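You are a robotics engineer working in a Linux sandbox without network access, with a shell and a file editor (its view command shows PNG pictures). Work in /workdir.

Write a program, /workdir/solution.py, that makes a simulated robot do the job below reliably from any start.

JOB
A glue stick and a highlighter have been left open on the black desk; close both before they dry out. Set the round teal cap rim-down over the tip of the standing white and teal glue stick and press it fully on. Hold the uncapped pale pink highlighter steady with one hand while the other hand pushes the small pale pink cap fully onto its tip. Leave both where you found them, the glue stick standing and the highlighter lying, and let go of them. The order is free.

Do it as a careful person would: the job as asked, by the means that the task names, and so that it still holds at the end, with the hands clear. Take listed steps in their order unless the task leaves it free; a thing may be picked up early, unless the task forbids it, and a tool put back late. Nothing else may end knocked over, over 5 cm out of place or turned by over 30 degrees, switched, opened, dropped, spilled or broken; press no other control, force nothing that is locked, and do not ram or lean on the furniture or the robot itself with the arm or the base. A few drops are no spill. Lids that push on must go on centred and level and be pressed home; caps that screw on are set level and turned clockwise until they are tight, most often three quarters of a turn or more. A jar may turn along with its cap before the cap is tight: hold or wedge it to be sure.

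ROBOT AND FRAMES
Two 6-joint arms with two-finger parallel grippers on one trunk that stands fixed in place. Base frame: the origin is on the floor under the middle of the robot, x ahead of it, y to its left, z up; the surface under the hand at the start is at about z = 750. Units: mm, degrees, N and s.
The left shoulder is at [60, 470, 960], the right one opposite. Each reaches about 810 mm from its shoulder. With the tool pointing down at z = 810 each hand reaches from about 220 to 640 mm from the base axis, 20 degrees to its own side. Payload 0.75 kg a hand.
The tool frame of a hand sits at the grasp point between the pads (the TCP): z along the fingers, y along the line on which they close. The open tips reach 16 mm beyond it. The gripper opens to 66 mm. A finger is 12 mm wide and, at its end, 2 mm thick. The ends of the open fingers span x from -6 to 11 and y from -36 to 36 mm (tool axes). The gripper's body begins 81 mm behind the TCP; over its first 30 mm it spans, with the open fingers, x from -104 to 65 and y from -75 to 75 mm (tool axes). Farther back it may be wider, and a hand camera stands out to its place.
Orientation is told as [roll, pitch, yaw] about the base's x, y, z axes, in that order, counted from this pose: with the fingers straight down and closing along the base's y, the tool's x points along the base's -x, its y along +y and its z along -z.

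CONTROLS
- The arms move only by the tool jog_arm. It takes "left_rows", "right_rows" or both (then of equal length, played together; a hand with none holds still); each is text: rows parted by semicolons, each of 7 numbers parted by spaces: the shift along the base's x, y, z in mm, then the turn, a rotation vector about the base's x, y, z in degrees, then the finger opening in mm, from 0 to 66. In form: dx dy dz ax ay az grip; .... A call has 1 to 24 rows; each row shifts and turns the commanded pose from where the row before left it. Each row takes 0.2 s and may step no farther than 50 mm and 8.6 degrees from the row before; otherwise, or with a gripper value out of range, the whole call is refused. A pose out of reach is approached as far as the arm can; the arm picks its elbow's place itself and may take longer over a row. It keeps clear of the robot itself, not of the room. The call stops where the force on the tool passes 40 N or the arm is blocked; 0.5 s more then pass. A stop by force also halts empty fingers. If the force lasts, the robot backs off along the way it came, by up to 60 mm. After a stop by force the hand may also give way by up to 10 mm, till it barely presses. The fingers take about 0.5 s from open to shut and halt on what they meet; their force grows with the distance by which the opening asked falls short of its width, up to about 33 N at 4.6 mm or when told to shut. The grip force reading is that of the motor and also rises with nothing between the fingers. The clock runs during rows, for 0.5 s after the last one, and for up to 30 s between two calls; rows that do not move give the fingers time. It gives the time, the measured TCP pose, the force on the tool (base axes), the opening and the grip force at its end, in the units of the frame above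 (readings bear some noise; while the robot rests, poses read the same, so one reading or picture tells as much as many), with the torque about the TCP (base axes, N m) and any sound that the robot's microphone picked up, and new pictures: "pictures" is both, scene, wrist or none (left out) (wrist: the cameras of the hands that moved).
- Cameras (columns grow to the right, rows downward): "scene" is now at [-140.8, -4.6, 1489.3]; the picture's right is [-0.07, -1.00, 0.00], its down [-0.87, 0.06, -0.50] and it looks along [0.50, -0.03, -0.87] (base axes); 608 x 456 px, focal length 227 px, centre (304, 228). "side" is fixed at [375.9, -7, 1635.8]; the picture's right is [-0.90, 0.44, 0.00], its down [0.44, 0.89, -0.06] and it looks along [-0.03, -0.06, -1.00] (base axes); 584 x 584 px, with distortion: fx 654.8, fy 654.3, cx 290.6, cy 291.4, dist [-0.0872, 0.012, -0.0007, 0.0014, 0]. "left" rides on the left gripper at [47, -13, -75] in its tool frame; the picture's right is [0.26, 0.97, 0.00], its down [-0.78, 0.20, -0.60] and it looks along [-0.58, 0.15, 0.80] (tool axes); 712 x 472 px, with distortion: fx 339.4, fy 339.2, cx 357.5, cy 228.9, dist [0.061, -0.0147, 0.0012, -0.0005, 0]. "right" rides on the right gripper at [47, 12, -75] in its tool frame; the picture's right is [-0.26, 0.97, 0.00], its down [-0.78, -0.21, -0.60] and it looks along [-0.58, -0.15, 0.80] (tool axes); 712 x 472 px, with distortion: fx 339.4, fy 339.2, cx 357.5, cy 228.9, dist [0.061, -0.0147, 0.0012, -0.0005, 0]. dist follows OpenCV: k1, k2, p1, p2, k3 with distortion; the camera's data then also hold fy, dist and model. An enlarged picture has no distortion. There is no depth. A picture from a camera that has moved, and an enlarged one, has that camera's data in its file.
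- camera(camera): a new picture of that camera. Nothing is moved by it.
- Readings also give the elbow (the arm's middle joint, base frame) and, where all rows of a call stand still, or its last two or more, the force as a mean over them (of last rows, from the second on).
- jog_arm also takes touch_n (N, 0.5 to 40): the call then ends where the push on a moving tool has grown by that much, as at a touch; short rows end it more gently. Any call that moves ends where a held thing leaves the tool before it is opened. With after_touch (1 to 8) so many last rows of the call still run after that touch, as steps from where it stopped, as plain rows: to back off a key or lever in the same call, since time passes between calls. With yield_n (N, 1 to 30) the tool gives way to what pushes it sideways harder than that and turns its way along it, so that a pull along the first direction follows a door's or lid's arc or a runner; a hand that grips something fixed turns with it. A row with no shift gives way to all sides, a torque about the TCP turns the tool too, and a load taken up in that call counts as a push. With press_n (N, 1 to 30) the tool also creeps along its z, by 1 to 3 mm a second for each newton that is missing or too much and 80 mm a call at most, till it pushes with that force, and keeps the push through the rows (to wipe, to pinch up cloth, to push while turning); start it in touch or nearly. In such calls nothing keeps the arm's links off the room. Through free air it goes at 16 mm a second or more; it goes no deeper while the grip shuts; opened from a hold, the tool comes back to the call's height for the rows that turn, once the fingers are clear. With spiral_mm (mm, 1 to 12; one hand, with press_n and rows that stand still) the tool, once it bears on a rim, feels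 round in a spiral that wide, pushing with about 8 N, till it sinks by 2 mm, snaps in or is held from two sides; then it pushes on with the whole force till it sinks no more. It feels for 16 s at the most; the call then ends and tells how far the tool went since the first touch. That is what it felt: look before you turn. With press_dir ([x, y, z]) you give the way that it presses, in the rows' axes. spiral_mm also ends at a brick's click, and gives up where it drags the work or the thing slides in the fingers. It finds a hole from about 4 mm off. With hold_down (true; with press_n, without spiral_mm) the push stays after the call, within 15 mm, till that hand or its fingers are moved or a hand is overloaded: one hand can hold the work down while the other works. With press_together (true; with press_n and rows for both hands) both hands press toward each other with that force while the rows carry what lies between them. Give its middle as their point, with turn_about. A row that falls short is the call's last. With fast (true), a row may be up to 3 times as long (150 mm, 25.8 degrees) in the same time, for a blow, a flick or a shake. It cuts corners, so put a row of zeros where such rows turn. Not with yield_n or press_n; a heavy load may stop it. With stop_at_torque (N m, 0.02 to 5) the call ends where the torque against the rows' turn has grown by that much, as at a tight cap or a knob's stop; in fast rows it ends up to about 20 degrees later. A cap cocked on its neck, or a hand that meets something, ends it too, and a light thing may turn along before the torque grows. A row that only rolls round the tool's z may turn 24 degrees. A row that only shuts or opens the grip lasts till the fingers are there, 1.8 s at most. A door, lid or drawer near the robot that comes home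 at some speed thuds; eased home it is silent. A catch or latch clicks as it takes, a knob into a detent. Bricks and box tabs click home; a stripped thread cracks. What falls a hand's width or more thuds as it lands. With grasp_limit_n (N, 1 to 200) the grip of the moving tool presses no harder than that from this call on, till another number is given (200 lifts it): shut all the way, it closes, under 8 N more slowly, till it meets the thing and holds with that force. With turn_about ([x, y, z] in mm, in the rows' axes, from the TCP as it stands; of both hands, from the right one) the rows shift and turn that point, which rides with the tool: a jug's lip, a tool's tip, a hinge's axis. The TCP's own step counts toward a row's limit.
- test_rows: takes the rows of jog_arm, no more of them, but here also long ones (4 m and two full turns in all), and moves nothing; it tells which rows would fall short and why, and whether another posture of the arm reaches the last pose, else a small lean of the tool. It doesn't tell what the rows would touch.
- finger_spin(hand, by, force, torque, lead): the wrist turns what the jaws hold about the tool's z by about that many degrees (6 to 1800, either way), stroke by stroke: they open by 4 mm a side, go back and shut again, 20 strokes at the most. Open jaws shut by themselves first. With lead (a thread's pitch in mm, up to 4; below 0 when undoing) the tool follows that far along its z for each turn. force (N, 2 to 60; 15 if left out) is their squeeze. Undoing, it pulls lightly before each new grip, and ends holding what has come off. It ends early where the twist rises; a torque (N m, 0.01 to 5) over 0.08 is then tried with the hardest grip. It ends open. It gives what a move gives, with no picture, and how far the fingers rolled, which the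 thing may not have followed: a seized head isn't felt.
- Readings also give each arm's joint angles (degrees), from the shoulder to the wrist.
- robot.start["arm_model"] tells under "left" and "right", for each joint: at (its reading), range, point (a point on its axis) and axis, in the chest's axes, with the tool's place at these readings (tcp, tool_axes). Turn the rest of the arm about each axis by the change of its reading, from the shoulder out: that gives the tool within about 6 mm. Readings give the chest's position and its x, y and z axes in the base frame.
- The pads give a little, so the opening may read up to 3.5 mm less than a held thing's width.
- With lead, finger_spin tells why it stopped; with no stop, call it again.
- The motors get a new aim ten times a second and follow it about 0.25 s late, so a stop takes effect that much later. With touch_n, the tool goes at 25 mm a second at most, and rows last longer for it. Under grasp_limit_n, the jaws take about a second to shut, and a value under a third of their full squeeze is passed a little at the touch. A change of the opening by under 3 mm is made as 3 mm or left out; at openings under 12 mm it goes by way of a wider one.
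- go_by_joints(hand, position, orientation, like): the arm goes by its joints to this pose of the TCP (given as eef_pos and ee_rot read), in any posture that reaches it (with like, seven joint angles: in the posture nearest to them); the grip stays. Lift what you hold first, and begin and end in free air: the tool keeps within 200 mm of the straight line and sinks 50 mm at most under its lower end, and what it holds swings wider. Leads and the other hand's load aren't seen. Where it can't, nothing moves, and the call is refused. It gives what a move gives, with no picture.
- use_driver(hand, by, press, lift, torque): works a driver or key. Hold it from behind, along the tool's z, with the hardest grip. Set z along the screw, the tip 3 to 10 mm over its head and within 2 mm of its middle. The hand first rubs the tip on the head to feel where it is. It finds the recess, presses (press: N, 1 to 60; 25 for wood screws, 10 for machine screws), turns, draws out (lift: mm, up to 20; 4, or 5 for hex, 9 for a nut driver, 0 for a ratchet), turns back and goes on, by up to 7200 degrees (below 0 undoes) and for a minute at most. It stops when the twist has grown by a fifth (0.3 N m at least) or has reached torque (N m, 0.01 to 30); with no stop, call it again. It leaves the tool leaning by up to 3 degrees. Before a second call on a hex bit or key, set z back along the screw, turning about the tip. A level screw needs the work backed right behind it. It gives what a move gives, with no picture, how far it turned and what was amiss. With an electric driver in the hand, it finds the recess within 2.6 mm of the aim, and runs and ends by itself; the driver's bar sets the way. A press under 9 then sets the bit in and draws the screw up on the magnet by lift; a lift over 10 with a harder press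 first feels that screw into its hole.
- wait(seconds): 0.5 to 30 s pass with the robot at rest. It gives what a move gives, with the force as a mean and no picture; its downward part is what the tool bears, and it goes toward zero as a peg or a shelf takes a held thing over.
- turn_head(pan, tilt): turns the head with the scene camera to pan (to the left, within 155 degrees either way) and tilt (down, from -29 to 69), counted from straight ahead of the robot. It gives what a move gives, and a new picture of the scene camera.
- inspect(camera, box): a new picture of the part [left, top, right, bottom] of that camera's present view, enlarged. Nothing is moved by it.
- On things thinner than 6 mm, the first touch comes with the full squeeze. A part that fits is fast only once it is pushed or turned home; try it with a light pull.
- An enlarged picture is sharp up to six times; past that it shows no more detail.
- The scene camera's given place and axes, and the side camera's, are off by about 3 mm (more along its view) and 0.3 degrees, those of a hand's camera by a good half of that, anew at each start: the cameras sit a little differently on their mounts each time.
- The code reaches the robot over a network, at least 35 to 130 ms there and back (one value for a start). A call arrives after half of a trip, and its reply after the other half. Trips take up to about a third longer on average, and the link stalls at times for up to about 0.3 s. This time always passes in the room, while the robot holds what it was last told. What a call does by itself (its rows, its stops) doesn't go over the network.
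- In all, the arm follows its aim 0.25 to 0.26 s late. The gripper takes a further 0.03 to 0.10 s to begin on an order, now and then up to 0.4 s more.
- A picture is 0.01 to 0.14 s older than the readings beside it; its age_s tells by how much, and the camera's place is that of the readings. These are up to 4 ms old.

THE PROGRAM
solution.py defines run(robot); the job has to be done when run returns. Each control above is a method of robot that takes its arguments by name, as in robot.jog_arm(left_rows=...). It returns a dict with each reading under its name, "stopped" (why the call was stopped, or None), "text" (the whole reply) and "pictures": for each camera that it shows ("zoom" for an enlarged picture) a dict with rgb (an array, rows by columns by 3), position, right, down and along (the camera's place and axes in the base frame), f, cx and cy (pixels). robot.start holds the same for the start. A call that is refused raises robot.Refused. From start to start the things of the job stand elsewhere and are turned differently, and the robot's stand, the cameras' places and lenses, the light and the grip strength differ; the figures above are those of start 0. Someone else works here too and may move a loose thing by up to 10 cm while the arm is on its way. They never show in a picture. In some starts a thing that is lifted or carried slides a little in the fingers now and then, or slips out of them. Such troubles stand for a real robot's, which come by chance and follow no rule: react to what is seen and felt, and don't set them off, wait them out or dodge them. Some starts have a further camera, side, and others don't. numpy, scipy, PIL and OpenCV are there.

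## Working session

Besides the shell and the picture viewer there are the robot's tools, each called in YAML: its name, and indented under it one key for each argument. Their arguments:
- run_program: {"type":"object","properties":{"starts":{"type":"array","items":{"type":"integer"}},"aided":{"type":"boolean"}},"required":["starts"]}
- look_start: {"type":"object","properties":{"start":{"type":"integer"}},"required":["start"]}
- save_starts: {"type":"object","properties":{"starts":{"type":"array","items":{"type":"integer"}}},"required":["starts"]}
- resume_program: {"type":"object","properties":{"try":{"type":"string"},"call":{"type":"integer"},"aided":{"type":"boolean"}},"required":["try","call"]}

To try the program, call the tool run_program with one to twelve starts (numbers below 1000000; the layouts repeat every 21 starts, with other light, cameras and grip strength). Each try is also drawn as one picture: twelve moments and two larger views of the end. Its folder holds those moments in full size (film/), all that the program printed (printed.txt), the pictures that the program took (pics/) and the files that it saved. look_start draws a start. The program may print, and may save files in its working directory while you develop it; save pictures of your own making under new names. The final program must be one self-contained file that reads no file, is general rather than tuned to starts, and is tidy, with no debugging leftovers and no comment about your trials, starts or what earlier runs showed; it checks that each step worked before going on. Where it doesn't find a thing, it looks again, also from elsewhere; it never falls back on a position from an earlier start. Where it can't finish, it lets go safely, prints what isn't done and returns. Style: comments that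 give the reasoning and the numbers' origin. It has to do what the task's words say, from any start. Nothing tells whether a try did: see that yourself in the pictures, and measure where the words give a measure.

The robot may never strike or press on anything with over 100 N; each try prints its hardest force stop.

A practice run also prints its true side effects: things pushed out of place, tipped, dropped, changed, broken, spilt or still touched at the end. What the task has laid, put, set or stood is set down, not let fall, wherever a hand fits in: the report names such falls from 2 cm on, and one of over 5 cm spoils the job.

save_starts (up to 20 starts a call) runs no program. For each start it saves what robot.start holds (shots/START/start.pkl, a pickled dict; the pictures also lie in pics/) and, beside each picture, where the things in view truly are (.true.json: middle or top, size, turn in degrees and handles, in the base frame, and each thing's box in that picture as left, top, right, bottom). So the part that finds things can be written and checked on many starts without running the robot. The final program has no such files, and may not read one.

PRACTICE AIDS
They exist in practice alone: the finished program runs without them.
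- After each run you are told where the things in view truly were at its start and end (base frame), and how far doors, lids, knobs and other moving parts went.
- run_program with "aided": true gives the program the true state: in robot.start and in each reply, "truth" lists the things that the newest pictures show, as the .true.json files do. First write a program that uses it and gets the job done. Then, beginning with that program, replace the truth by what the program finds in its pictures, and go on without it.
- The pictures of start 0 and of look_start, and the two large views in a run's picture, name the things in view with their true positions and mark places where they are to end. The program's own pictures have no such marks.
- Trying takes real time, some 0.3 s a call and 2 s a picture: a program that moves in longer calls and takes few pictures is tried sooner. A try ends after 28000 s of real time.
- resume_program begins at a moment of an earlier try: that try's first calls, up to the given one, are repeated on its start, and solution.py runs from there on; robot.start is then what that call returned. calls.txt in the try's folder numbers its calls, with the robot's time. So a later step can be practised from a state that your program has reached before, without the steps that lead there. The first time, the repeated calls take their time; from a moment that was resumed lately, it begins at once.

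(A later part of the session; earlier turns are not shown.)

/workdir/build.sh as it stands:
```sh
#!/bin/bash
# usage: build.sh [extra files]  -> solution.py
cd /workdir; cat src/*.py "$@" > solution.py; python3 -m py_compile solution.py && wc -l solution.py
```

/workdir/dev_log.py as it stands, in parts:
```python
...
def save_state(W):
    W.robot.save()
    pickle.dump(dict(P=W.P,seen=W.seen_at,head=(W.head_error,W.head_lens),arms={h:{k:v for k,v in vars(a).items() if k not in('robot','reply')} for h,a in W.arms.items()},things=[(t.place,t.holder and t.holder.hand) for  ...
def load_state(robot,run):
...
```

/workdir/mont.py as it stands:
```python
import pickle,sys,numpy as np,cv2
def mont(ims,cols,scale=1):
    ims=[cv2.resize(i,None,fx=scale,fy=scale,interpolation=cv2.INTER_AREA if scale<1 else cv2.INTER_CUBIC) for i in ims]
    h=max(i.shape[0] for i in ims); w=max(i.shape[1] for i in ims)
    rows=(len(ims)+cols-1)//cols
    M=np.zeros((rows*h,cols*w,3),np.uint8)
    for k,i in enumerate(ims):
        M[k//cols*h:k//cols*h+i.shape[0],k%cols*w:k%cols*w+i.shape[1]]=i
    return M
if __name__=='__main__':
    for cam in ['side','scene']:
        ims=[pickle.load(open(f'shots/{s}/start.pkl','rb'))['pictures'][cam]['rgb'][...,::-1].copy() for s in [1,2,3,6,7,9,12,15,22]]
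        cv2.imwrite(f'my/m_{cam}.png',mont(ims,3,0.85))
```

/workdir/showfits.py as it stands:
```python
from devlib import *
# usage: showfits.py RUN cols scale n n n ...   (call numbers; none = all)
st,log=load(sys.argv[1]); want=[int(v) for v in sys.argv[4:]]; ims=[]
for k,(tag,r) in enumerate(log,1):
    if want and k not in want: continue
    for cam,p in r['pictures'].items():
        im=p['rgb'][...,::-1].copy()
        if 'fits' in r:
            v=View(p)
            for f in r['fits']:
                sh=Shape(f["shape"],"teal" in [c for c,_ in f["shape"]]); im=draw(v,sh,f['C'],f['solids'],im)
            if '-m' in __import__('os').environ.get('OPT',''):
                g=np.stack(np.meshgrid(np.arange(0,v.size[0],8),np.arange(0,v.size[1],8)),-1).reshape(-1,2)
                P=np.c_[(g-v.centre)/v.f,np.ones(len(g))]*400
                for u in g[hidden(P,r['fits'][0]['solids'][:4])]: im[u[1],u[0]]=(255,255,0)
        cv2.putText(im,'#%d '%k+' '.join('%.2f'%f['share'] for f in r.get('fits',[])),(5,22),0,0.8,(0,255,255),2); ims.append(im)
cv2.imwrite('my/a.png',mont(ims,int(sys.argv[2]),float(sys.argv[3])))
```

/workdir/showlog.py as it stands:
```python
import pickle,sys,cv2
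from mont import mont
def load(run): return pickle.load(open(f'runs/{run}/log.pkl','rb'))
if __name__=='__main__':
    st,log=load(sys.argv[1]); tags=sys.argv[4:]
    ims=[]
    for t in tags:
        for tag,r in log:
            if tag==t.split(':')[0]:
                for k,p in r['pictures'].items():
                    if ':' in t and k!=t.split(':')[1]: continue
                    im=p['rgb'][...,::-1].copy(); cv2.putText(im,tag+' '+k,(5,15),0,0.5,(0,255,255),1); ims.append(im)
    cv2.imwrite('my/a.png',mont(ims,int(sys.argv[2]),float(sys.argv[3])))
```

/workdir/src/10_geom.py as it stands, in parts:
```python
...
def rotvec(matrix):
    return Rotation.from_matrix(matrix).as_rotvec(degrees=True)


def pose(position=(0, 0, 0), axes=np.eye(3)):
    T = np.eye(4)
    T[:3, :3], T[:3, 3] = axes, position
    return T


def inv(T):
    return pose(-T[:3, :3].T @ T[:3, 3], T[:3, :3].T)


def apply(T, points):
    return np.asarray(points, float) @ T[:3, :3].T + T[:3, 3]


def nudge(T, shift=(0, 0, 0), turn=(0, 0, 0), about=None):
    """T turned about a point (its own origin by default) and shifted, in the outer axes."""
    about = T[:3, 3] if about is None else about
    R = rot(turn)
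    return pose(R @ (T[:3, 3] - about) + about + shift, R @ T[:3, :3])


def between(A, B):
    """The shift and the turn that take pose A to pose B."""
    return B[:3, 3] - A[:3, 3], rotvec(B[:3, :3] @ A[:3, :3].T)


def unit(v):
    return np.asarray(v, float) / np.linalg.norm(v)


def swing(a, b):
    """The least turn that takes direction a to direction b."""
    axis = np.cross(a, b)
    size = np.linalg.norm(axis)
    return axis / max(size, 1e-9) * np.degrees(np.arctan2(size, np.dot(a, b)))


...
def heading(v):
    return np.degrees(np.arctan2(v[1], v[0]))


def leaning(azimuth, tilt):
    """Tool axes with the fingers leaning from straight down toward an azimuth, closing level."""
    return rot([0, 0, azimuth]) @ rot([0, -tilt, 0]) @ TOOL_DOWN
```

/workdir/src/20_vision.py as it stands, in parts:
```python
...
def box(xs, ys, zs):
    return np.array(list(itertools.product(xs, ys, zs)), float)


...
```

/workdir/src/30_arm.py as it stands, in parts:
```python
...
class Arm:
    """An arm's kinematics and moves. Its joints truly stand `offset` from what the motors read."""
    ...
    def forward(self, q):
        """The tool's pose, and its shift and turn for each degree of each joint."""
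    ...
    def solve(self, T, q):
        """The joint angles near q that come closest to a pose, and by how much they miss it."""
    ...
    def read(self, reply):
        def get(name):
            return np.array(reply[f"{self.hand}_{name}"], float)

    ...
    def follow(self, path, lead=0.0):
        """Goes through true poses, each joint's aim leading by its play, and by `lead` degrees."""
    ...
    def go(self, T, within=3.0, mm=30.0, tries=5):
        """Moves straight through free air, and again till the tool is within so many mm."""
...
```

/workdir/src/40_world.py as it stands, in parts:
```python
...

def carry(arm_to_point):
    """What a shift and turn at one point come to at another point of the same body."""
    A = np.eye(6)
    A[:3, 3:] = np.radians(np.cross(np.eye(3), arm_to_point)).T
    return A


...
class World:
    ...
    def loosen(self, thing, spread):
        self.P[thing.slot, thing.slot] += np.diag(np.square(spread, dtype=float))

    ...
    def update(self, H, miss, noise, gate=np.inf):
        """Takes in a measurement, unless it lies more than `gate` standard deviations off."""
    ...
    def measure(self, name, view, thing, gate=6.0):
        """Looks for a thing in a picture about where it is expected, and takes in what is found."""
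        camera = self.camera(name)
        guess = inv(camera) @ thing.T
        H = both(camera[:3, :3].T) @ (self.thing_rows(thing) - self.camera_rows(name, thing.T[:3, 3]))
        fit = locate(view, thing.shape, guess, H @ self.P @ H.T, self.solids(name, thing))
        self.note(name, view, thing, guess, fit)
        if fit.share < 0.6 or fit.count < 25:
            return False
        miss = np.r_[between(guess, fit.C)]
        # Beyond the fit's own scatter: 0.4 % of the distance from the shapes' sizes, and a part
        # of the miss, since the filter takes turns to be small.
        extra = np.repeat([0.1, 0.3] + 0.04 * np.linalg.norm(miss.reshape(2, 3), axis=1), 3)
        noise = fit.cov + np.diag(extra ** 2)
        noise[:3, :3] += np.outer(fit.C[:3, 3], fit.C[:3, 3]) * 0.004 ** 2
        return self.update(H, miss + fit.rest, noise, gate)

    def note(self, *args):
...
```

View /workdir/start0/pics/000_scene.png

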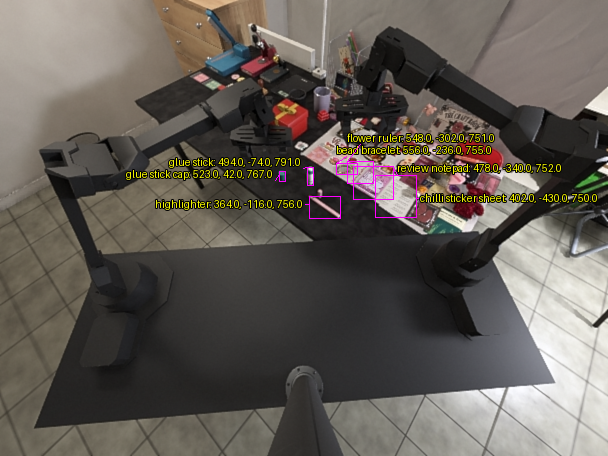

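```bash
cd /workdir && cut -c1-220 runs/015_start0/printed.txt | head -36; python3 showfits.py 015_start0 3 0.6 22 24 26 63 69 82 2>&1 | tail -3
```

```text
hover #6 [377.1 -66.5 870.4] err [ 2.11 -2.51  0.93 -0.46 -0.25  0.07] off [0. 0. 0. 0. 0. 0.] F [  7.7 -18.9  -5.3] gap 66.0 q [ 63.11  38.08  79.16 -26.95  26.25  38.59] 
   #7 l pink cap    share 0.99 n 132 miss [23.09 -3.31 -1.44] [ 1.97  5.92 -4.53] doubt [33.7   6.97] sd [0.55 1.91 3.32 3.55 2.08 0.47]
   #7 l highlighter share 0.00 n 0 miss [0. 0. 0.] [0. 0. 0.] doubt [5.55 3.41] sd 0
hover #9 [393.51 -81.05 827.03] err [ 0.35  0.77 -1.8   0.02  0.26  0.15] off [ 2.03  0.25 -0.39 -2.83 -1.63 -2.83] F [-6.3 10.3  4. ] gap 66.0 q [ 60.18  46.    72.85 -23.69  26.84  40.83] 
   #10 l pink cap    share 0.98 n 161 miss [-0.95  1.01  3.9 ] [-0.09  0.02 -0.24] doubt [4.14 1.83] sd [0.07 0.58 0.84 1.91 0.59 0.32]
   #10 l highlighter share 0.96 n 172 miss [-0.94  0.71  1.43] [ 0.45 -0.5  -0.72] doubt [4.98 3.33] sd [0.19 0.52 0.95 3.8  1.37 0.85]
hover #12 [402.78 -93.17 805.94] err [-0.53 -1.22  0.03 -0.1  -0.05  0.06] off [ 2.23 -0.19  0.44 -3.53 -1.6  -2.26] F [-8.7 18.4  4.8] gap 66.0 q [ 59.72  51.47  66.66 -22.76  26.74  39.54] 
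   #13 l pink cap    share 0.98 n 162 miss [-1.43 -0.2   0.89] [0.36 0.18 0.15] doubt [2.79 0.86] sd [0.06 0.32 0.43 1.73 0.46 0.25]
   #13 l highlighter share 0.95 n 168 miss [-0.23  0.33 -0.42] [ 0.44 -0.51 -0.39] doubt [1.08 0.71] sd [0.2  0.42 0.82 3.8  1.36 0.77]
at #16 [ 416.79 -105.74  779.53] err [ 0.26 -0.38 -0.83  0.06  0.05 -0.2 ] off [ 2.12 -0.36  0.97 -4.02 -2.21 -2.02] F [-11.8  22.3   4.8] gap 32.0 q [ 59.05  58.3   58.09 -19.34  28.3   35.41] 
   #17 l pink cap    share 0.91 n 161 miss [-0.4  -0.27  1.45] [0.64 0.18 0.27] doubt [3.24 0.84] sd [0.06 0.11 0.28 1.77 0.44 0.23]
shut #18 [ 415.73 -106.24  779.75] err  off [ 2.12 -0.5   1.29 -4.32 -2.56 -1.71] F [-11.1  20.1   4.2] gap 10.8 q [ 59.12  58.33  58.01 -19.04  28.36  35.28] 
   #19 l pink cap    share 0.85 n 126 miss [0.32 0.82 1.16] [ 0.96  0.06 -0.39] doubt [2.18 2.05] sd [0.08 0.16 0.46 3.59 0.77 0.33]
[[-0.   -0.76 -0.65 16.11]
 [-1.    0.    0.    1.69]
 [-0.    0.65 -0.76 24.84]
 [ 0.    0.    0.    1.  ]]
lift #20 [ 414.66 -110.78  884.89] err [-0.02 -5.47 -3.83  0.09  0.45 -0.05] off [ 2.17 -0.5   1.37 -4.55 -2.57 -1.42] F [-0.7  1.6 -7.7] gap 10.8 q [ 59.29  49.63  53.54 -11.31  41.02  26.73] 
   #21 l pink cap    share 0.72 n 136 miss [ 0.21 -1.2   0.88] [ 0.38 -0.11  0.26] doubt [0.63 1.52] sd [0.07 0.16 0.33 3.09 0.61 0.31]
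[[-0.   -0.76 -0.65 16.57]
 [-1.   -0.    0.    1.72]
 [-0.    0.65 -0.76 25.65]
 [ 0.    0.    0.    1.  ]]
hover #27 [390.6 -91.5 857.1] err [-0.7   1.09 -1.09  0.07 -0.07  0.04] off [0. 0. 0. 0. 0. 0.] F [15.3 18.1 -2.7] gap 66.0 q [48.87 35.81 76.06  0.   68.07  3.92] 
   #28 r highlighter share 0.98 n 224 miss [5.2  1.67 3.33] [-1.62 -0.38 -1.18] doubt [32.71  6.3 ] sd [0.44 1.54 6.71 2.24 3.26 2.14]
hover #31 [390.24 -91.57 813.55] err [-0.92  1.03  0.36 -0.18 -0.07 -0.02] off [-1.1  -0.19 -0.18  1.26  1.36 -0.8 ] F [-11.2 -14.1   0.3] gap 66.0 q [50.06 39.82 78.35 -1.45 60.97  5.02] 
   #32 r highlighter share 0.98 n 244 miss [-1.35  0.38 -0.84] [0.72 0.99 1.21] doubt [4.69 1.69] sd [0.1  0.33 2.61 0.78 1.77 1.19]
hover #34 [391.29 -91.97 786.86] err [-0.03  0.55 -1.33  0.29  0.09 -0.28] off [-0.54  0.01 -0.26  0.27  1.1  -0.14] F [4.  3.  5.3] gap 66.0 q [49.21 42.21 79.31  0.04 57.52  4.04] 
   #35 r highlighter share 0.98 n 236 miss [-0.47 -0.25  0.79] [0.18 0.59 0.56] doubt [2.37 1.17] sd [0.12 0.13 1.95 0.62 1.46 0.98]
at #39 [391.3  -92.38 767.31] err [-0.03  0.16 -0.89  0.14 -0.04 -0.19] off [-0.3   0.   -0.36 -0.21  1.25  0.24] F [ 8.8  9.8 -4.2] gap 32.0 q [49.02 44.3  79.69  0.29 55.02  3.71] 
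   #40 r highlighter share 0.98 n 226 miss [0.23 0.41 0.6 ] [-0.13  0.37  0.36] doubt [1.74 0.92] sd [0.13 0.2  1.64 0.53 1.38 0.93]
shut #41 [390.99 -92.2  767.32] err  off [-0.24 -0.   -0.36 -0.4   1.39  0.35] F [5.8 6.5 0.2] gap 10.8 q [49.07 44.26 79.78  0.28 54.78  3.76] 
   #42 r highlighter share 0.94 n 191 miss [-0.4   0.08  0.36] [ 0.16 -0.45  0.49] doubt [2.77 2.13] sd [0.12 0.21 1.73 0.57 1.57 1.05]
[[  0.01  -0.01  -1.   -16.99]
 [  0.     1.    -0.01  -0.87]
 [  1.    -0.     0.01  11.32]
```

```bash
cd /workdir && python3 showfits.py 015_start0 3 0.72 17 19 21 63 69 82 2>&1 | tail -3
```

```text
(no output)
```

View /workdir/my/a.png

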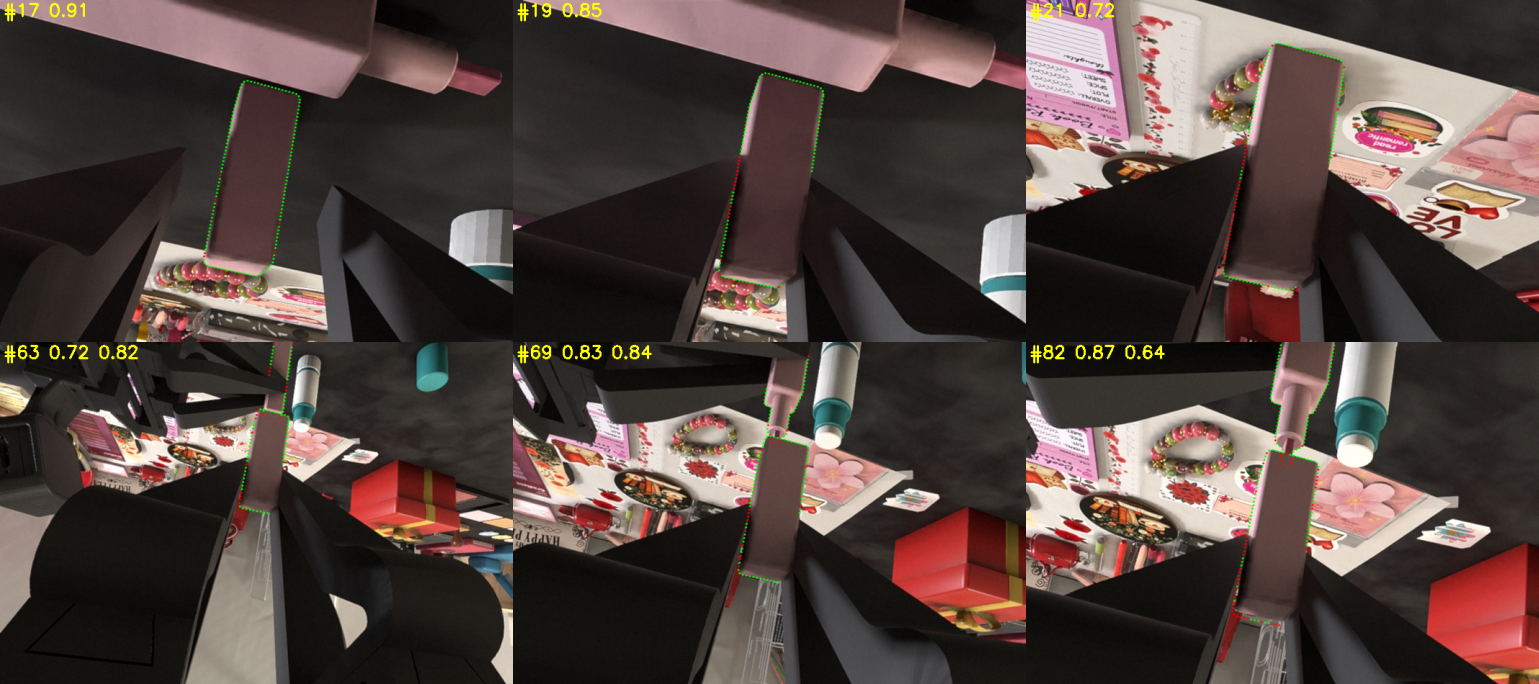

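```bash
cd /workdir && python3 - <<'E'
s=open('src/40_world.py').read()
s=s.replace("""        return self.update(H, miss + fit.rest, noise, gate)
""","""        if self.update(H, miss + fit.rest, noise, gate):
            return True
        if thing.holder is None:
            return False
        self.loosen(thing, SLIP)
        return self.update(H, miss + fit.rest, noise, gate)
""")
s=s.replace("def carry(","SLIP = np.array([4, 0.3, 4, 1, 8, 1])      # between the pads a thing can only slide, and turn about y\n\n\ndef carry(",1).replace("4.0])\n\n\nSLIP","4.0])\nSLIP")
open('src/40_world.py','w').write(s)
E
cp exp.py exp_pick.py
cat > exp.py <<'E'
def run(robot):
    R,W=load_state(robot,'015_start0'); L,A=W.arms['left'],W.arms['right']; cap,pen=W.pink_cap,W.pen
    def say(a,tag,goal=None):
        print(tag,'#%d'%len(R.log),a.T[:3,3],'err',np.r_[between(goal,a.T)] if goal is not None else '','F',a.force,'FR',a.reply['right_contact_force'],'gap',a.gap,a.reply['stopped'] or '',a.reply.get('heard',''))
    S=np.array([400,-60,0]); az=heading(S-A.points[1])
    def over(h,back=0):
        T=pose(L.T[:3,3],leaning(az-90,40)); C=T@cap.place
        T=nudge(T,turn=swing(C[:3,2],pen.T[:3,2])); C=T@cap.place
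        return nudge(T,apply(pen.T,[0,0,h])-C[:3,3]-back*unit(T[:3,2]*[1,1,0]))
    def look(cam):
        W.loosen(pen,[.1,.1,.1,.1,.3,.1])
        W.look(cam,[cap,pen] if cam=='left' else [pen,cap],np.vstack([apply(pen.T,box((-6,6),(-6,6),(-15,22))),apply(cap.T,cap.shape.bounds)]))
        print('REL',cam,apply(inv(pen.T),cap.T[:3,3]),rotvec((inv(pen.T)@cap.T)[:3,:3]))
    try:
        look('left')
        for h in (28,24,19,16,12,8,4,0):
            g=over(h); L.go(g,0.7,8,tries=3 if h>15 else 1); say(L,'over %d'%h,g); look('left')
            if h>15: look('right')
            print({k:(v['centre'],v['tilt']) for k,v in R.truth.items() if k.startswith('high')})
        for F in (6,12,18,24,30):
            g=over(0); q=L.solve(g,L.q+L.offset)[0]; J=L.forward(q)[1]
            lead=J[:3].T@(-F*pen.T[:3,2])*0.0573/np.array([5.5,5.5,5.5,1.5,1.5,1])
            L.follow([g,g],lead); say(L,'press %d'%F,g); heard=L.reply.get('heard'); look('left')
            if heard: break
    finally: save_state(W)
E
./build.sh dev_log.py exp.py
```

```text
715 solution.py
```

resume_program:
  try: "015_start0"
  call: 83
  aided: true

```text
start 0: the program ran to its end; ended at 103 s after 32 calls; force stops 0; side effects: highlighter was pushed out of place; highlighter is still touched; highlighter/cap is still touched; picture: runs/016_start0/film.png
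truly, at the start (base frame, mm): glue stick middle [494.0, -74.0, 791.0], turned 92.0 degrees; highlighter middle [364.0, -116.0, 756.0], turned -45.0 degrees; glue stick cap middle [523.0, 42.0, 767.0], turned -135.0 degrees; highlighter cap middle [417.0, -106.0, 768.0], turned -135.0 degrees; review notepad middle [478.0, -340.0, 752.0], turned -134.0 degrees; bead bracelet middle [556.0, -236.0, 755.0], turned -135.0 degrees; chilli sticker sheet middle [402.0, -430.0, 750.0], its own corners [[381.0, -324.0, 750.0], [295.0, -413.0, 751.0], [424.0, -537.0, 750.0], [510.0, -448.0, 750.0]], 100% lying open; flower ruler middle [548.0, -302.0, 751.0], turned -134.0 degrees
truly, at the end (base frame, mm): glue stick middle [494.0, -74.0, 791.0], turned 92.0 degrees; highlighter middle [408.0, -59.0, 825.0], turned -40.0 degrees; highlighter cap middle [410.0, -59.0, 897.0], turned -128.0 degrees; glue stick cap middle [523.0, 42.0, 767.0], turned -135.0 degrees; bead bracelet middle [556.0, -236.0, 755.0], turned -135.0 degrees; reading sticker middle [610.0, -194.0, 750.0], turned -135.0 degrees; blossom note pack middle [662.0, -140.0, 751.0], turned -135.0 degrees; flower ruler middle [548.0, -302.0, 751.0], turned -134.0 degrees; review notepad middle [478.0, -340.0, 752.0], turned -134.0 degrees; bouquet sticker middle [608.0, -277.0, 750.0], turned -135.0 degrees; library card sticker middle [648.0, -239.0, 750.0], turned -135.0 degrees; torn sticker middle [719.0, -51.0, 750.0], turned -123.0 degrees; coffee sticker middle [705.0, -181.0, 751.0], turned -135.0 degrees; potion sticker middle [702.0, -256.0, 750.0], turned -135.0 degrees; dark rose sticker middle [576.0, -384.0, 750.0], turned -135.0 degrees; chilli sticker sheet middle [402.0, -430.0, 750.0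], its own corners [[381.0, -324.0, 750.0], [295.0, -413.0, 751.0], [424.0, -537.0, 750.0], [510.0, -448.0, 750.0]], 100% lying open
0.8  
   #24 l pink cap    share 0.75 n 130 miss [-0.16  0.    0.4 ] [ 0.14 -0.1   0.02] doubt [0.35 0.51] sd [0.1  0.34 0.32 3.23 0.65 0.41]
   #24 l highlighter share 0.90 n 110 miss [ 0.27 -0.03 -0.4 ] [-0.25  0.35 -0.01] doubt [1.27 0.58] sd [0.14 0.66 1.41 4.13 2.24 0.57]
REL left [-1.26 -0.01 15.08] [  -0.53   -0.5  -177.57]
{'highlighter': ([409.0, -59.0, 826.0], 2), 'highlighter cap': ([410.0, -61.0, 912.0], 1)}
over 8 #25 [411.05 -64.73 933.36] err [ 0.34 -0.16  2.1   0.18 -0.12 -0.27] F [ 2.6 -2.9  6.3] FR [0.2, 0.5, 14.8] gap 10.8  
   #26 l pink cap    share 0.75 n 130 miss [-0.12  0.01  0.33] [ 0.04 -0.12  0.03] doubt [0.32 0.5 ] sd [0.1  0.35 0.33 3.38 0.65 0.42]
   #26 l highlighter share 0.82 n 98 miss [ 0.13 -0.57 -0.32] [-0.1   0.26 -0.01] doubt [1.41 0.53] sd [0.17 0.76 1.79 4.56 2.49 0.63]
REL left [0.3  0.71 9.96] [   0.2     0.02 -177.54]
{'highlighter': ([409.0, -59.0, 826.0], 2), 'highlighter cap': ([410.0, -59.0, 907.0], 1)}
over 4 #27 [410.45 -64.24 927.72] err [-0.18  0.25  0.4  -0.21 -0.04  0.07] F [ 3.2 -5.1  6.5] FR [-2.1, 0.7, 14.3] gap 10.8  
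   #28 l pink cap    share 0.71 n 130 miss [-0.08  0.35 -0.56] [0.33 0.26 0.12] doubt [0.29 0.49] sd [0.1  0.35 0.37 3.56 0.67 0.41]
   #28 l highlighter share 0.78 n 94 miss [-0.18  0.23  0.03] [-0.2   0.01 -0.06] doubt [1.38 0.55] sd [0.27 1.81 4.91 3.76 5.45 1.66]
REL left [0.3  1.49 3.76] [  -0.25   -0.16 -177.32]
{'highlighter': ([409.0, -59.0, 826.0], 2), 'highlighter cap': ([410.0, -58.0, 901.0], 1)}
over 0 #29 [410.54 -64.6  925.06] err [-0.1  -0.01  2.04 -0.32  0.   -0.02] F [-4.2  7.4  5.1] FR [-1.4, 0.0, 14.1] gap 10.8  
   #30 l pink cap    share 0.73 n 131 miss [-0.02  0.03  0.11] [ 0.21 -0.12  0.23] doubt [0.28 0.48] sd [0.12 0.4  0.36 3.88 0.7  0.5 ]
   #30 l highlighter share 0.77 n 89 miss [-0.07  0.13 -0.26] [-0.12 -0.08 -0.02] doubt [1.38 0.56] sd [0.32 2.06 5.53 3.81 6.15 1.89]
REL left [0.12 0.51 1.15] [  -0.33   -0.08 -177.5 ]
{'highlighter': ([408.0, -59.0, 825.0], 1), 'highlighter cap': ([410.0, -59.0, 898.0], 1)}
press 6 #31 [410.66 -64.58 923.74] err [ 0.46 -0.37  0.69 -0.16 -0.23  0.29] F [ 5.4 -7.8 11.4] FR [0.3, 0.2, 13.3] gap 10.8  snap
   #32 l pink cap    share 0.73 n 131 miss [-0.01  0.05  0.12] [ 0.12 -0.16  0.31] doubt [0.26 0.48] sd [0.12 0.42 0.36 4.04 0.69 0.51]
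   #32 l highlighter share 0.78 n 89 miss [-0.19  0.12  0.01] [-0.16 -0.02  0.01] doubt [1.35 0.58] sd [0.43 2.64 6.47 3.65 7.21 2.19]
REL left [ 0.02  0.11 -0.06] [  -0.03   -0.18 -177.15]
```

```bash
cd /workdir && cut -c1-200 runs/016_start0/printed.txt | head -52; python3 showfits.py 016_start0 4 0.54 2 7 14 21 22 26 30 32 2>&1 | tail -3
```

```text
   #2 l pink cap    share 0.63 n 131 miss [ 0.44 -2.92  0.12] [-1.18  0.71  0.02] doubt [0.46 1.34] sd [0.14 0.4  0.38 4.97 0.74 0.58]
   #2 l highlighter share 0.95 n 110 miss [0.04 0.19 0.26] [0.04 0.09 0.04] doubt [1.31 0.86] sd [0.1  0.58 1.34 1.26 1.32 0.44]
REL left [ 0.15  1.93 22.24] [   0.1    -0.37 -177.85]
over 28 #5 [403.2  -60.35 949.59] err [-0.11 -0.27  2.36 -0.03 -0.09 -0.21] F [-1.1  3.2  2.8] FR [-2.0, 0.2, 14.8] gap 10.8  
   #6 l pink cap    share 0.76 n 129 miss [-0.1  -0.03  1.39] [-7.14 -0.41 -0.53] doubt [1.13 3.54] sd [0.11 0.47 0.63 3.03 0.76 0.52]
   #6 l highlighter share 0.93 n 111 miss [ 0.4   0.28 -0.28] [0.36 0.17 0.11] doubt [1.47 0.76] sd [0.13 0.67 1.36 0.9  1.25 0.42]
REL left [-0.54  0.06 29.71] [   1.02  -10.37 -176.9 ]
   #7 r highlighter share 0.69 n 100 miss [ 0.07 -0.    0.74] [0.05 0.4  0.1 ] doubt [0.93 0.76] sd [0.1  0.17 1.44 0.75 1.2  0.8 ]
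   #7 r pink cap    share 0.85 n 58 miss [ 0.72 -3.09  0.15] [ 1.09 -1.88  1.43] doubt [1.29 2.  ] sd [0.3  1.09 6.16 5.06 2.49 1.11]
REL right [-0.51  0.95 27.22] [   0.68   -7.43 -177.35]
{'highlighter': ([408.0, -59.0, 826.0], 2), 'highlighter cap': ([409.0, -59.0, 926.0], 3)}
over 24 #10 [406.84 -63.53 946.45] err [-0.22 -0.77  0.22  0.16  0.02  0.2 ] F [-4.5  6.  -4.3] FR [-1.0, -0.8, 15.0] gap 10.8  
   #11 l pink cap    share 0.78 n 131 miss [-0.92  3.21  1.94] [ 1.88 -0.58 -0.24] doubt [1.09 1.22] sd [0.1  0.37 0.35 3.24 0.67 0.43]
   #11 l highlighter share 0.97 n 115 miss [ 1.26 -0.89  0.03] [ 0.25  0.42 -0.26] doubt [3.27 0.76] sd [0.13 0.62 1.34 0.97 1.28 0.49]
REL left [-0.64 -1.16 25.58] [  -1.      0.7  -177.25]
   #12 r highlighter share 0.67 n 100 miss [-0.02  0.06  0.69] [0.48 0.11 0.24] doubt [0.85 0.67] sd [0.11 0.26 1.39 2.82 1.6  0.86]
   #12 r pink cap    share 0.80 n 92 miss [ 0.62 -1.27  1.17] [ 0.8  -0.98  0.01] doubt [0.98 1.04] sd [0.11 0.34 2.31 3.45 1.63 0.92]
REL right [-0.13 -1.17 26.49] [  -1.33    1.68 -177.6 ]
{'highlighter': ([408.0, -59.0, 826.0], 2), 'highlighter cap': ([412.0, -61.0, 924.0], 3)}
over 19 #15 [407.71 -63.62 938.04] err [-0.59  0.38 -2.32  0.41  0.12  0.03] F [ 0.  -0.2 -8.3] FR [-1.4, 0.5, 14.9] gap 10.8  
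   #16 l pink cap    share 0.81 n 130 miss [-0.56  0.3   1.  ] [ 0.3  -0.05  0.07] doubt [0.54 0.66] sd [0.1  0.33 0.34 3.07 0.65 0.41]
   #16 l highlighter share 0.90 n 107 miss [ 0.3  -0.71 -0.57] [-0.02  0.23 -0.25] doubt [2.05 0.64] sd [0.14 0.74 1.56 4.55 2.49 0.66]
REL left [-0.42  1.46 16.02] [   0.39    0.42 -177.54]
   #17 r highlighter share 0.69 n 89 miss [-0.07  0.01  0.56] [ 0.67 -0.36 -0.1 ] doubt [0.83 0.65] sd [0.13 0.21 1.72 1.52 1.55 1.18]
   #17 r pink cap    share 0.85 n 46 miss [ 0.72 -0.39 -0.16] [ 0.23 -0.08  0.09] doubt [0.76 0.68] sd [ 0.94  3.53 25.35 22.27  3.83  3.51]
REL right [-0.26  1.28 17.55] [   0.58    0.46 -177.27]
{'highlighter': ([408.0, -59.0, 826.0], 2), 'highlighter cap': ([409.0, -59.0, 914.0], 2)}
over 16 #20 [410.28 -63.98 938.91] err [ 0.21  0.6   1.29 -0.17 -0.06  0.11] F [ 0.9 -2.5  2.4] FR [-1.7, -0.1, 14.2] gap 10.8  
   #21 l pink cap    share 0.76 n 130 miss [-0.25  0.05  0.5 ] [0.17 0.03 0.04] doubt [0.42 0.59] sd [0.1  0.35 0.34 3.26 0.66 0.41]
   #21 l highlighter share 0.93 n 109 miss [ 0.02 -0.16 -0.73] [-0.19  0.26 -0.07] doubt [1.58 0.6 ] sd [0.12 0.67 1.4  3.8  2.06 0.53]
REL left [ 0.35  0.44 16.09] [  -0.13   -0.28 -177.15]
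   #22 r highlighter share 0.75 n 84 miss [-0.    0.06  0.37] [ 0.77 -0.18  0.08] doubt [0.81 0.63] sd [0.11 0.18 1.57 1.3  1.41 1.04]
   #22 r pink cap    share 0.82 n 62 miss [-0.13 -1.04 -0.3 ] [ 0.31 -0.1   0.15] doubt [0.68 0.62] sd [0.08 0.25 2.84 3.4  1.61 0.92]
REL right [ 0.66  0.14 16.77] [  -0.1    -0.22 -177.09]
{'highlighter': ([408.0, -59.0, 826.0], 2), 'highlighter cap': ([411.0, -59.0, 913.0], 1)}
over 12 #23 [410.51 -65.54 938.19] err [-0.6  -0.66  3.97 -0.44 -0.09 -0.22] F [-1.8  2.7  3. ] FR [-0.8, 0.6, 14.9] gap 10.8  
   #24 l pink cap    share 0.75 n 130 miss [-0.16  0.    0.4 ] [ 0.14 -0.1   0.02] doubt [0.35 0.51] sd [0.1  0.34 0.32 3.23 0.65 0.41]
   #24 l highlighter share 0.90 n 110 miss [ 0.27 -0.03 -0.4 ] [-0.25  0.35 -0.01] doubt [1.27 0.58] sd [0.14 0.66 1.41 4.13 2.24 0.57]
REL left [-1.26 -0.01 15.08] [  -0.53   -0.5  -177.57]
{'highlighter': ([409.0, -59.0, 826.0], 2), 'highlighter cap': ([410.0, -61.0, 912.0], 1)}
over 8 #25 [411.05 -64.73 933.36] err [ 0.34 -0.16  2.1   0.18 -0.12 -0.27] F [ 2.6 -2.9  6.3] FR [0.2, 0.5, 14.8] gap 10.8  
   #26 l pink cap    share 0.75 n 130 miss [-0.12  0.01  0.33] [ 0.04 -0.12  0.03] doubt [0.32 0.5 ] sd [0.1  0.35 0.33 3.38 0.65 0.42]
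   #26 l highlighter share 0.82 n 98 miss [ 0.13 -0.57 -0.32] [-0.1   0.26 -0.01] doubt [1.41 0.53] sd [0.17 0.76 1.79 4.56 2.49 0.63]
REL left [0.3  0.71 9.96] [   0.2     0.02 -177.54]
{'highlighter': ([409.0, -59.0, 826.0], 2), 'highlighter cap': ([410.0, -59.0, 907.0], 1)}
over 4 #27 [410.45 -64.24 927.72] err [-0.18  0.25  0.4  -0.21 -0.04  0.07] F [ 3.2 -5.1  6.5] FR [-2.1, 0.7, 14.3] gap 10.8  
   #28 l pink cap    share 0.71 n 130 miss [-0.08  0.35 -0.56] [0.33 0.26 0.12] doubt [0.29 0.49] sd [0.1  0.35 0.37 3.56 0.67 0.41]
   #28 l highlighter share 0.78 n 94 miss [-0.18  0.23  0.03] [-0.2   0.01 -0.06] doubt [1.38 0.55] sd [0.27 1.81 4.91 3.76 5.45 1.66]
REL left [0.3  1.49 3.76] [  -0.25   -0.16 -177.32]
{'highlighter': ([409.0, -59.0, 826.0], 2), 'highlighter cap': ([410.0, -58.0, 901.0], 1)}
over 0 #29 [410.54 -64.6  925.06] err [-0.1  -0.01  2.04 -0.32  0.   -0.02] F [-4.2  7.4  5.1] FR [-1.4, 0.0, 14.1] gap 10.8  
   #30 l pink cap    share 0.73 n 131 miss [-0.02  0.03  0.11] [ 0.21 -0.12  0.23] doubt [0.28 0.48] sd [0.12 0.4  0.36 3.88 0.7  0.5 ]
```

View /workdir/my/a.png

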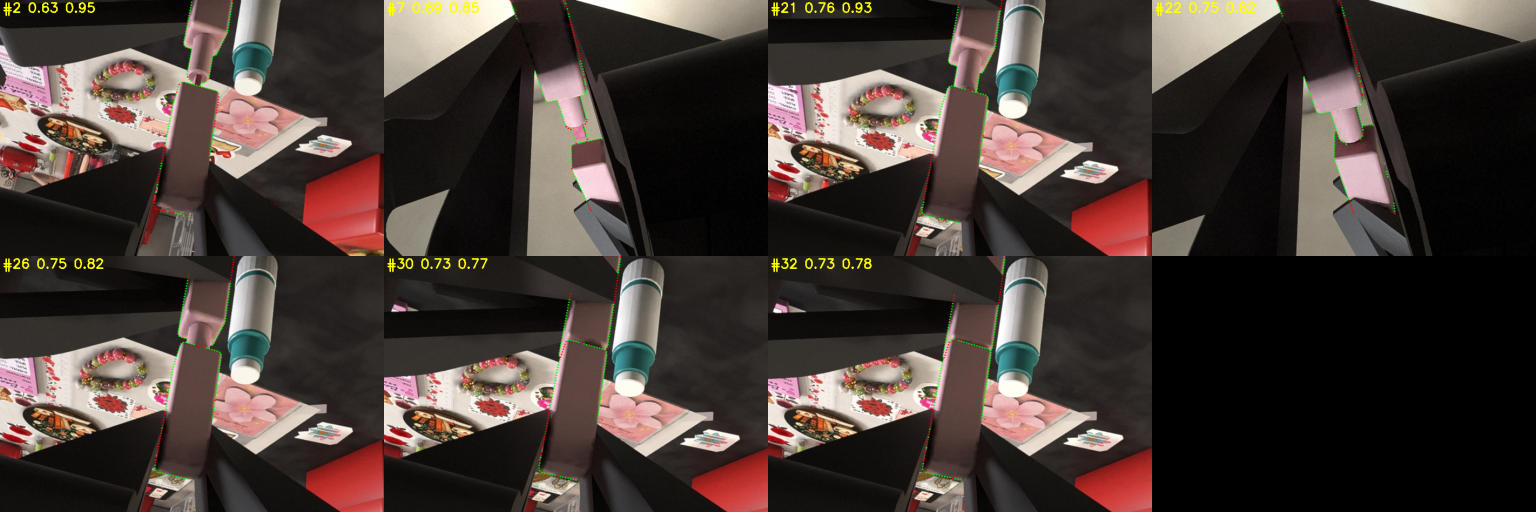

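```bash
cd /workdir && ls runs/015_start0/film | head -20; python3 - <<'E'
from devlib import *
st=pickle.load(open('shots/0/start.pkl','rb'))
for h in ('left','right'):
    m=st['arm_model'][h]
    for k in ('at','range','point','axis','tcp'): print(h,k,np.array(m[k]).tolist())
class Fake: start=st
a=Arm(Fake,'right'); t=time.time()
for k in range(20): q,m=a.solve(pose([400,-60,860],leaning(50,90)),np.array([50,20,130,0,-70,0.]))
print((time.time()-t)/20,q)
T=a.rest_pose; print(apply(inv(T),a.points))
E
nproc
```

```text
00_0s.png
01_6s.png
02_17s.png
03_22s.png
04_28s.png
05_41s.png
06_46s.png
07_57s.png
08_62s.png
09_68s.png
10_78s.png
11_79s.png
left at [53.95, 26.96, 0.0, 58.29, 0.05, 95.59, 53.79]
left range [[-175.0, 175.0], [-104.0, 70.0], [0.0, 0.0], [2.0, 178.0], [-175.0, 175.0], [-105.0, 126.0], [-175.0, 175.0]]
left point [[60.0, 470.0, -48.1], [60.0, 470.0, 0.0], [60.0, 470.0, 0.0], [171.3, 317.1, 240.4], [288.6, 156.0, 257.0], [347.2, 75.4, 265.3], [346.2, 76.6, 160.5]]
left axis [[0.0, 0.0, -1.0], [0.8085, 0.5885, 0.0], [0.0, 0.0, 0.0], [0.8085, 0.5885, 0.0], [-0.5865, 0.8057, -0.0828], [0.8085, 0.5885, -0.0009], [0.0094, -0.0113, 0.9999]]
left tcp [345.4, 77.7, 65.5]
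right at [49.89, 5.96, 0.0, 73.71, -0.02, 100.91, 49.82]
right range [[-175.0, 175.0], [-104.0, 70.0], [0.0, 0.0], [2.0, 178.0], [-175.0, 175.0], [-105.0, 126.0], [-175.0, 175.0]]
right point [[60.0, -470.0, -48.0], [60.0, -470.0, 0.0], [60.0, -470.0, 0.0], [118.2, -400.9, 292.2], [245.0, -250.4, 328.0], [308.4, -175.2, 346.0], [307.8, -176.0, 241.2]]
right axis [[0.0, 0.0, 1.0], [-0.7648, 0.6443, 0.0], [0.0, 0.0, 0.0], [-0.7648, 0.6443, 0.0], [0.6339, 0.7524, 0.1793], [-0.7647, 0.6444, -0.0004], [-0.0063, -0.0081, -0.9999]]
right tcp [307.2, -176.8, 146.2]
0.0008197665214538574 [ 50.54  41.31 121.23   0.56 -72.5   -0.21]
[[ 246.21 -291.54  197.92]
 [ 246.47 -291.93  149.93]
 [ 189.86 -225.21 -143.14]
 [  63.22  -75.05 -180.85]
 [  -0.1    -0.02 -199.81]
 [  -0.08    0.03  -95.01]]
2
```

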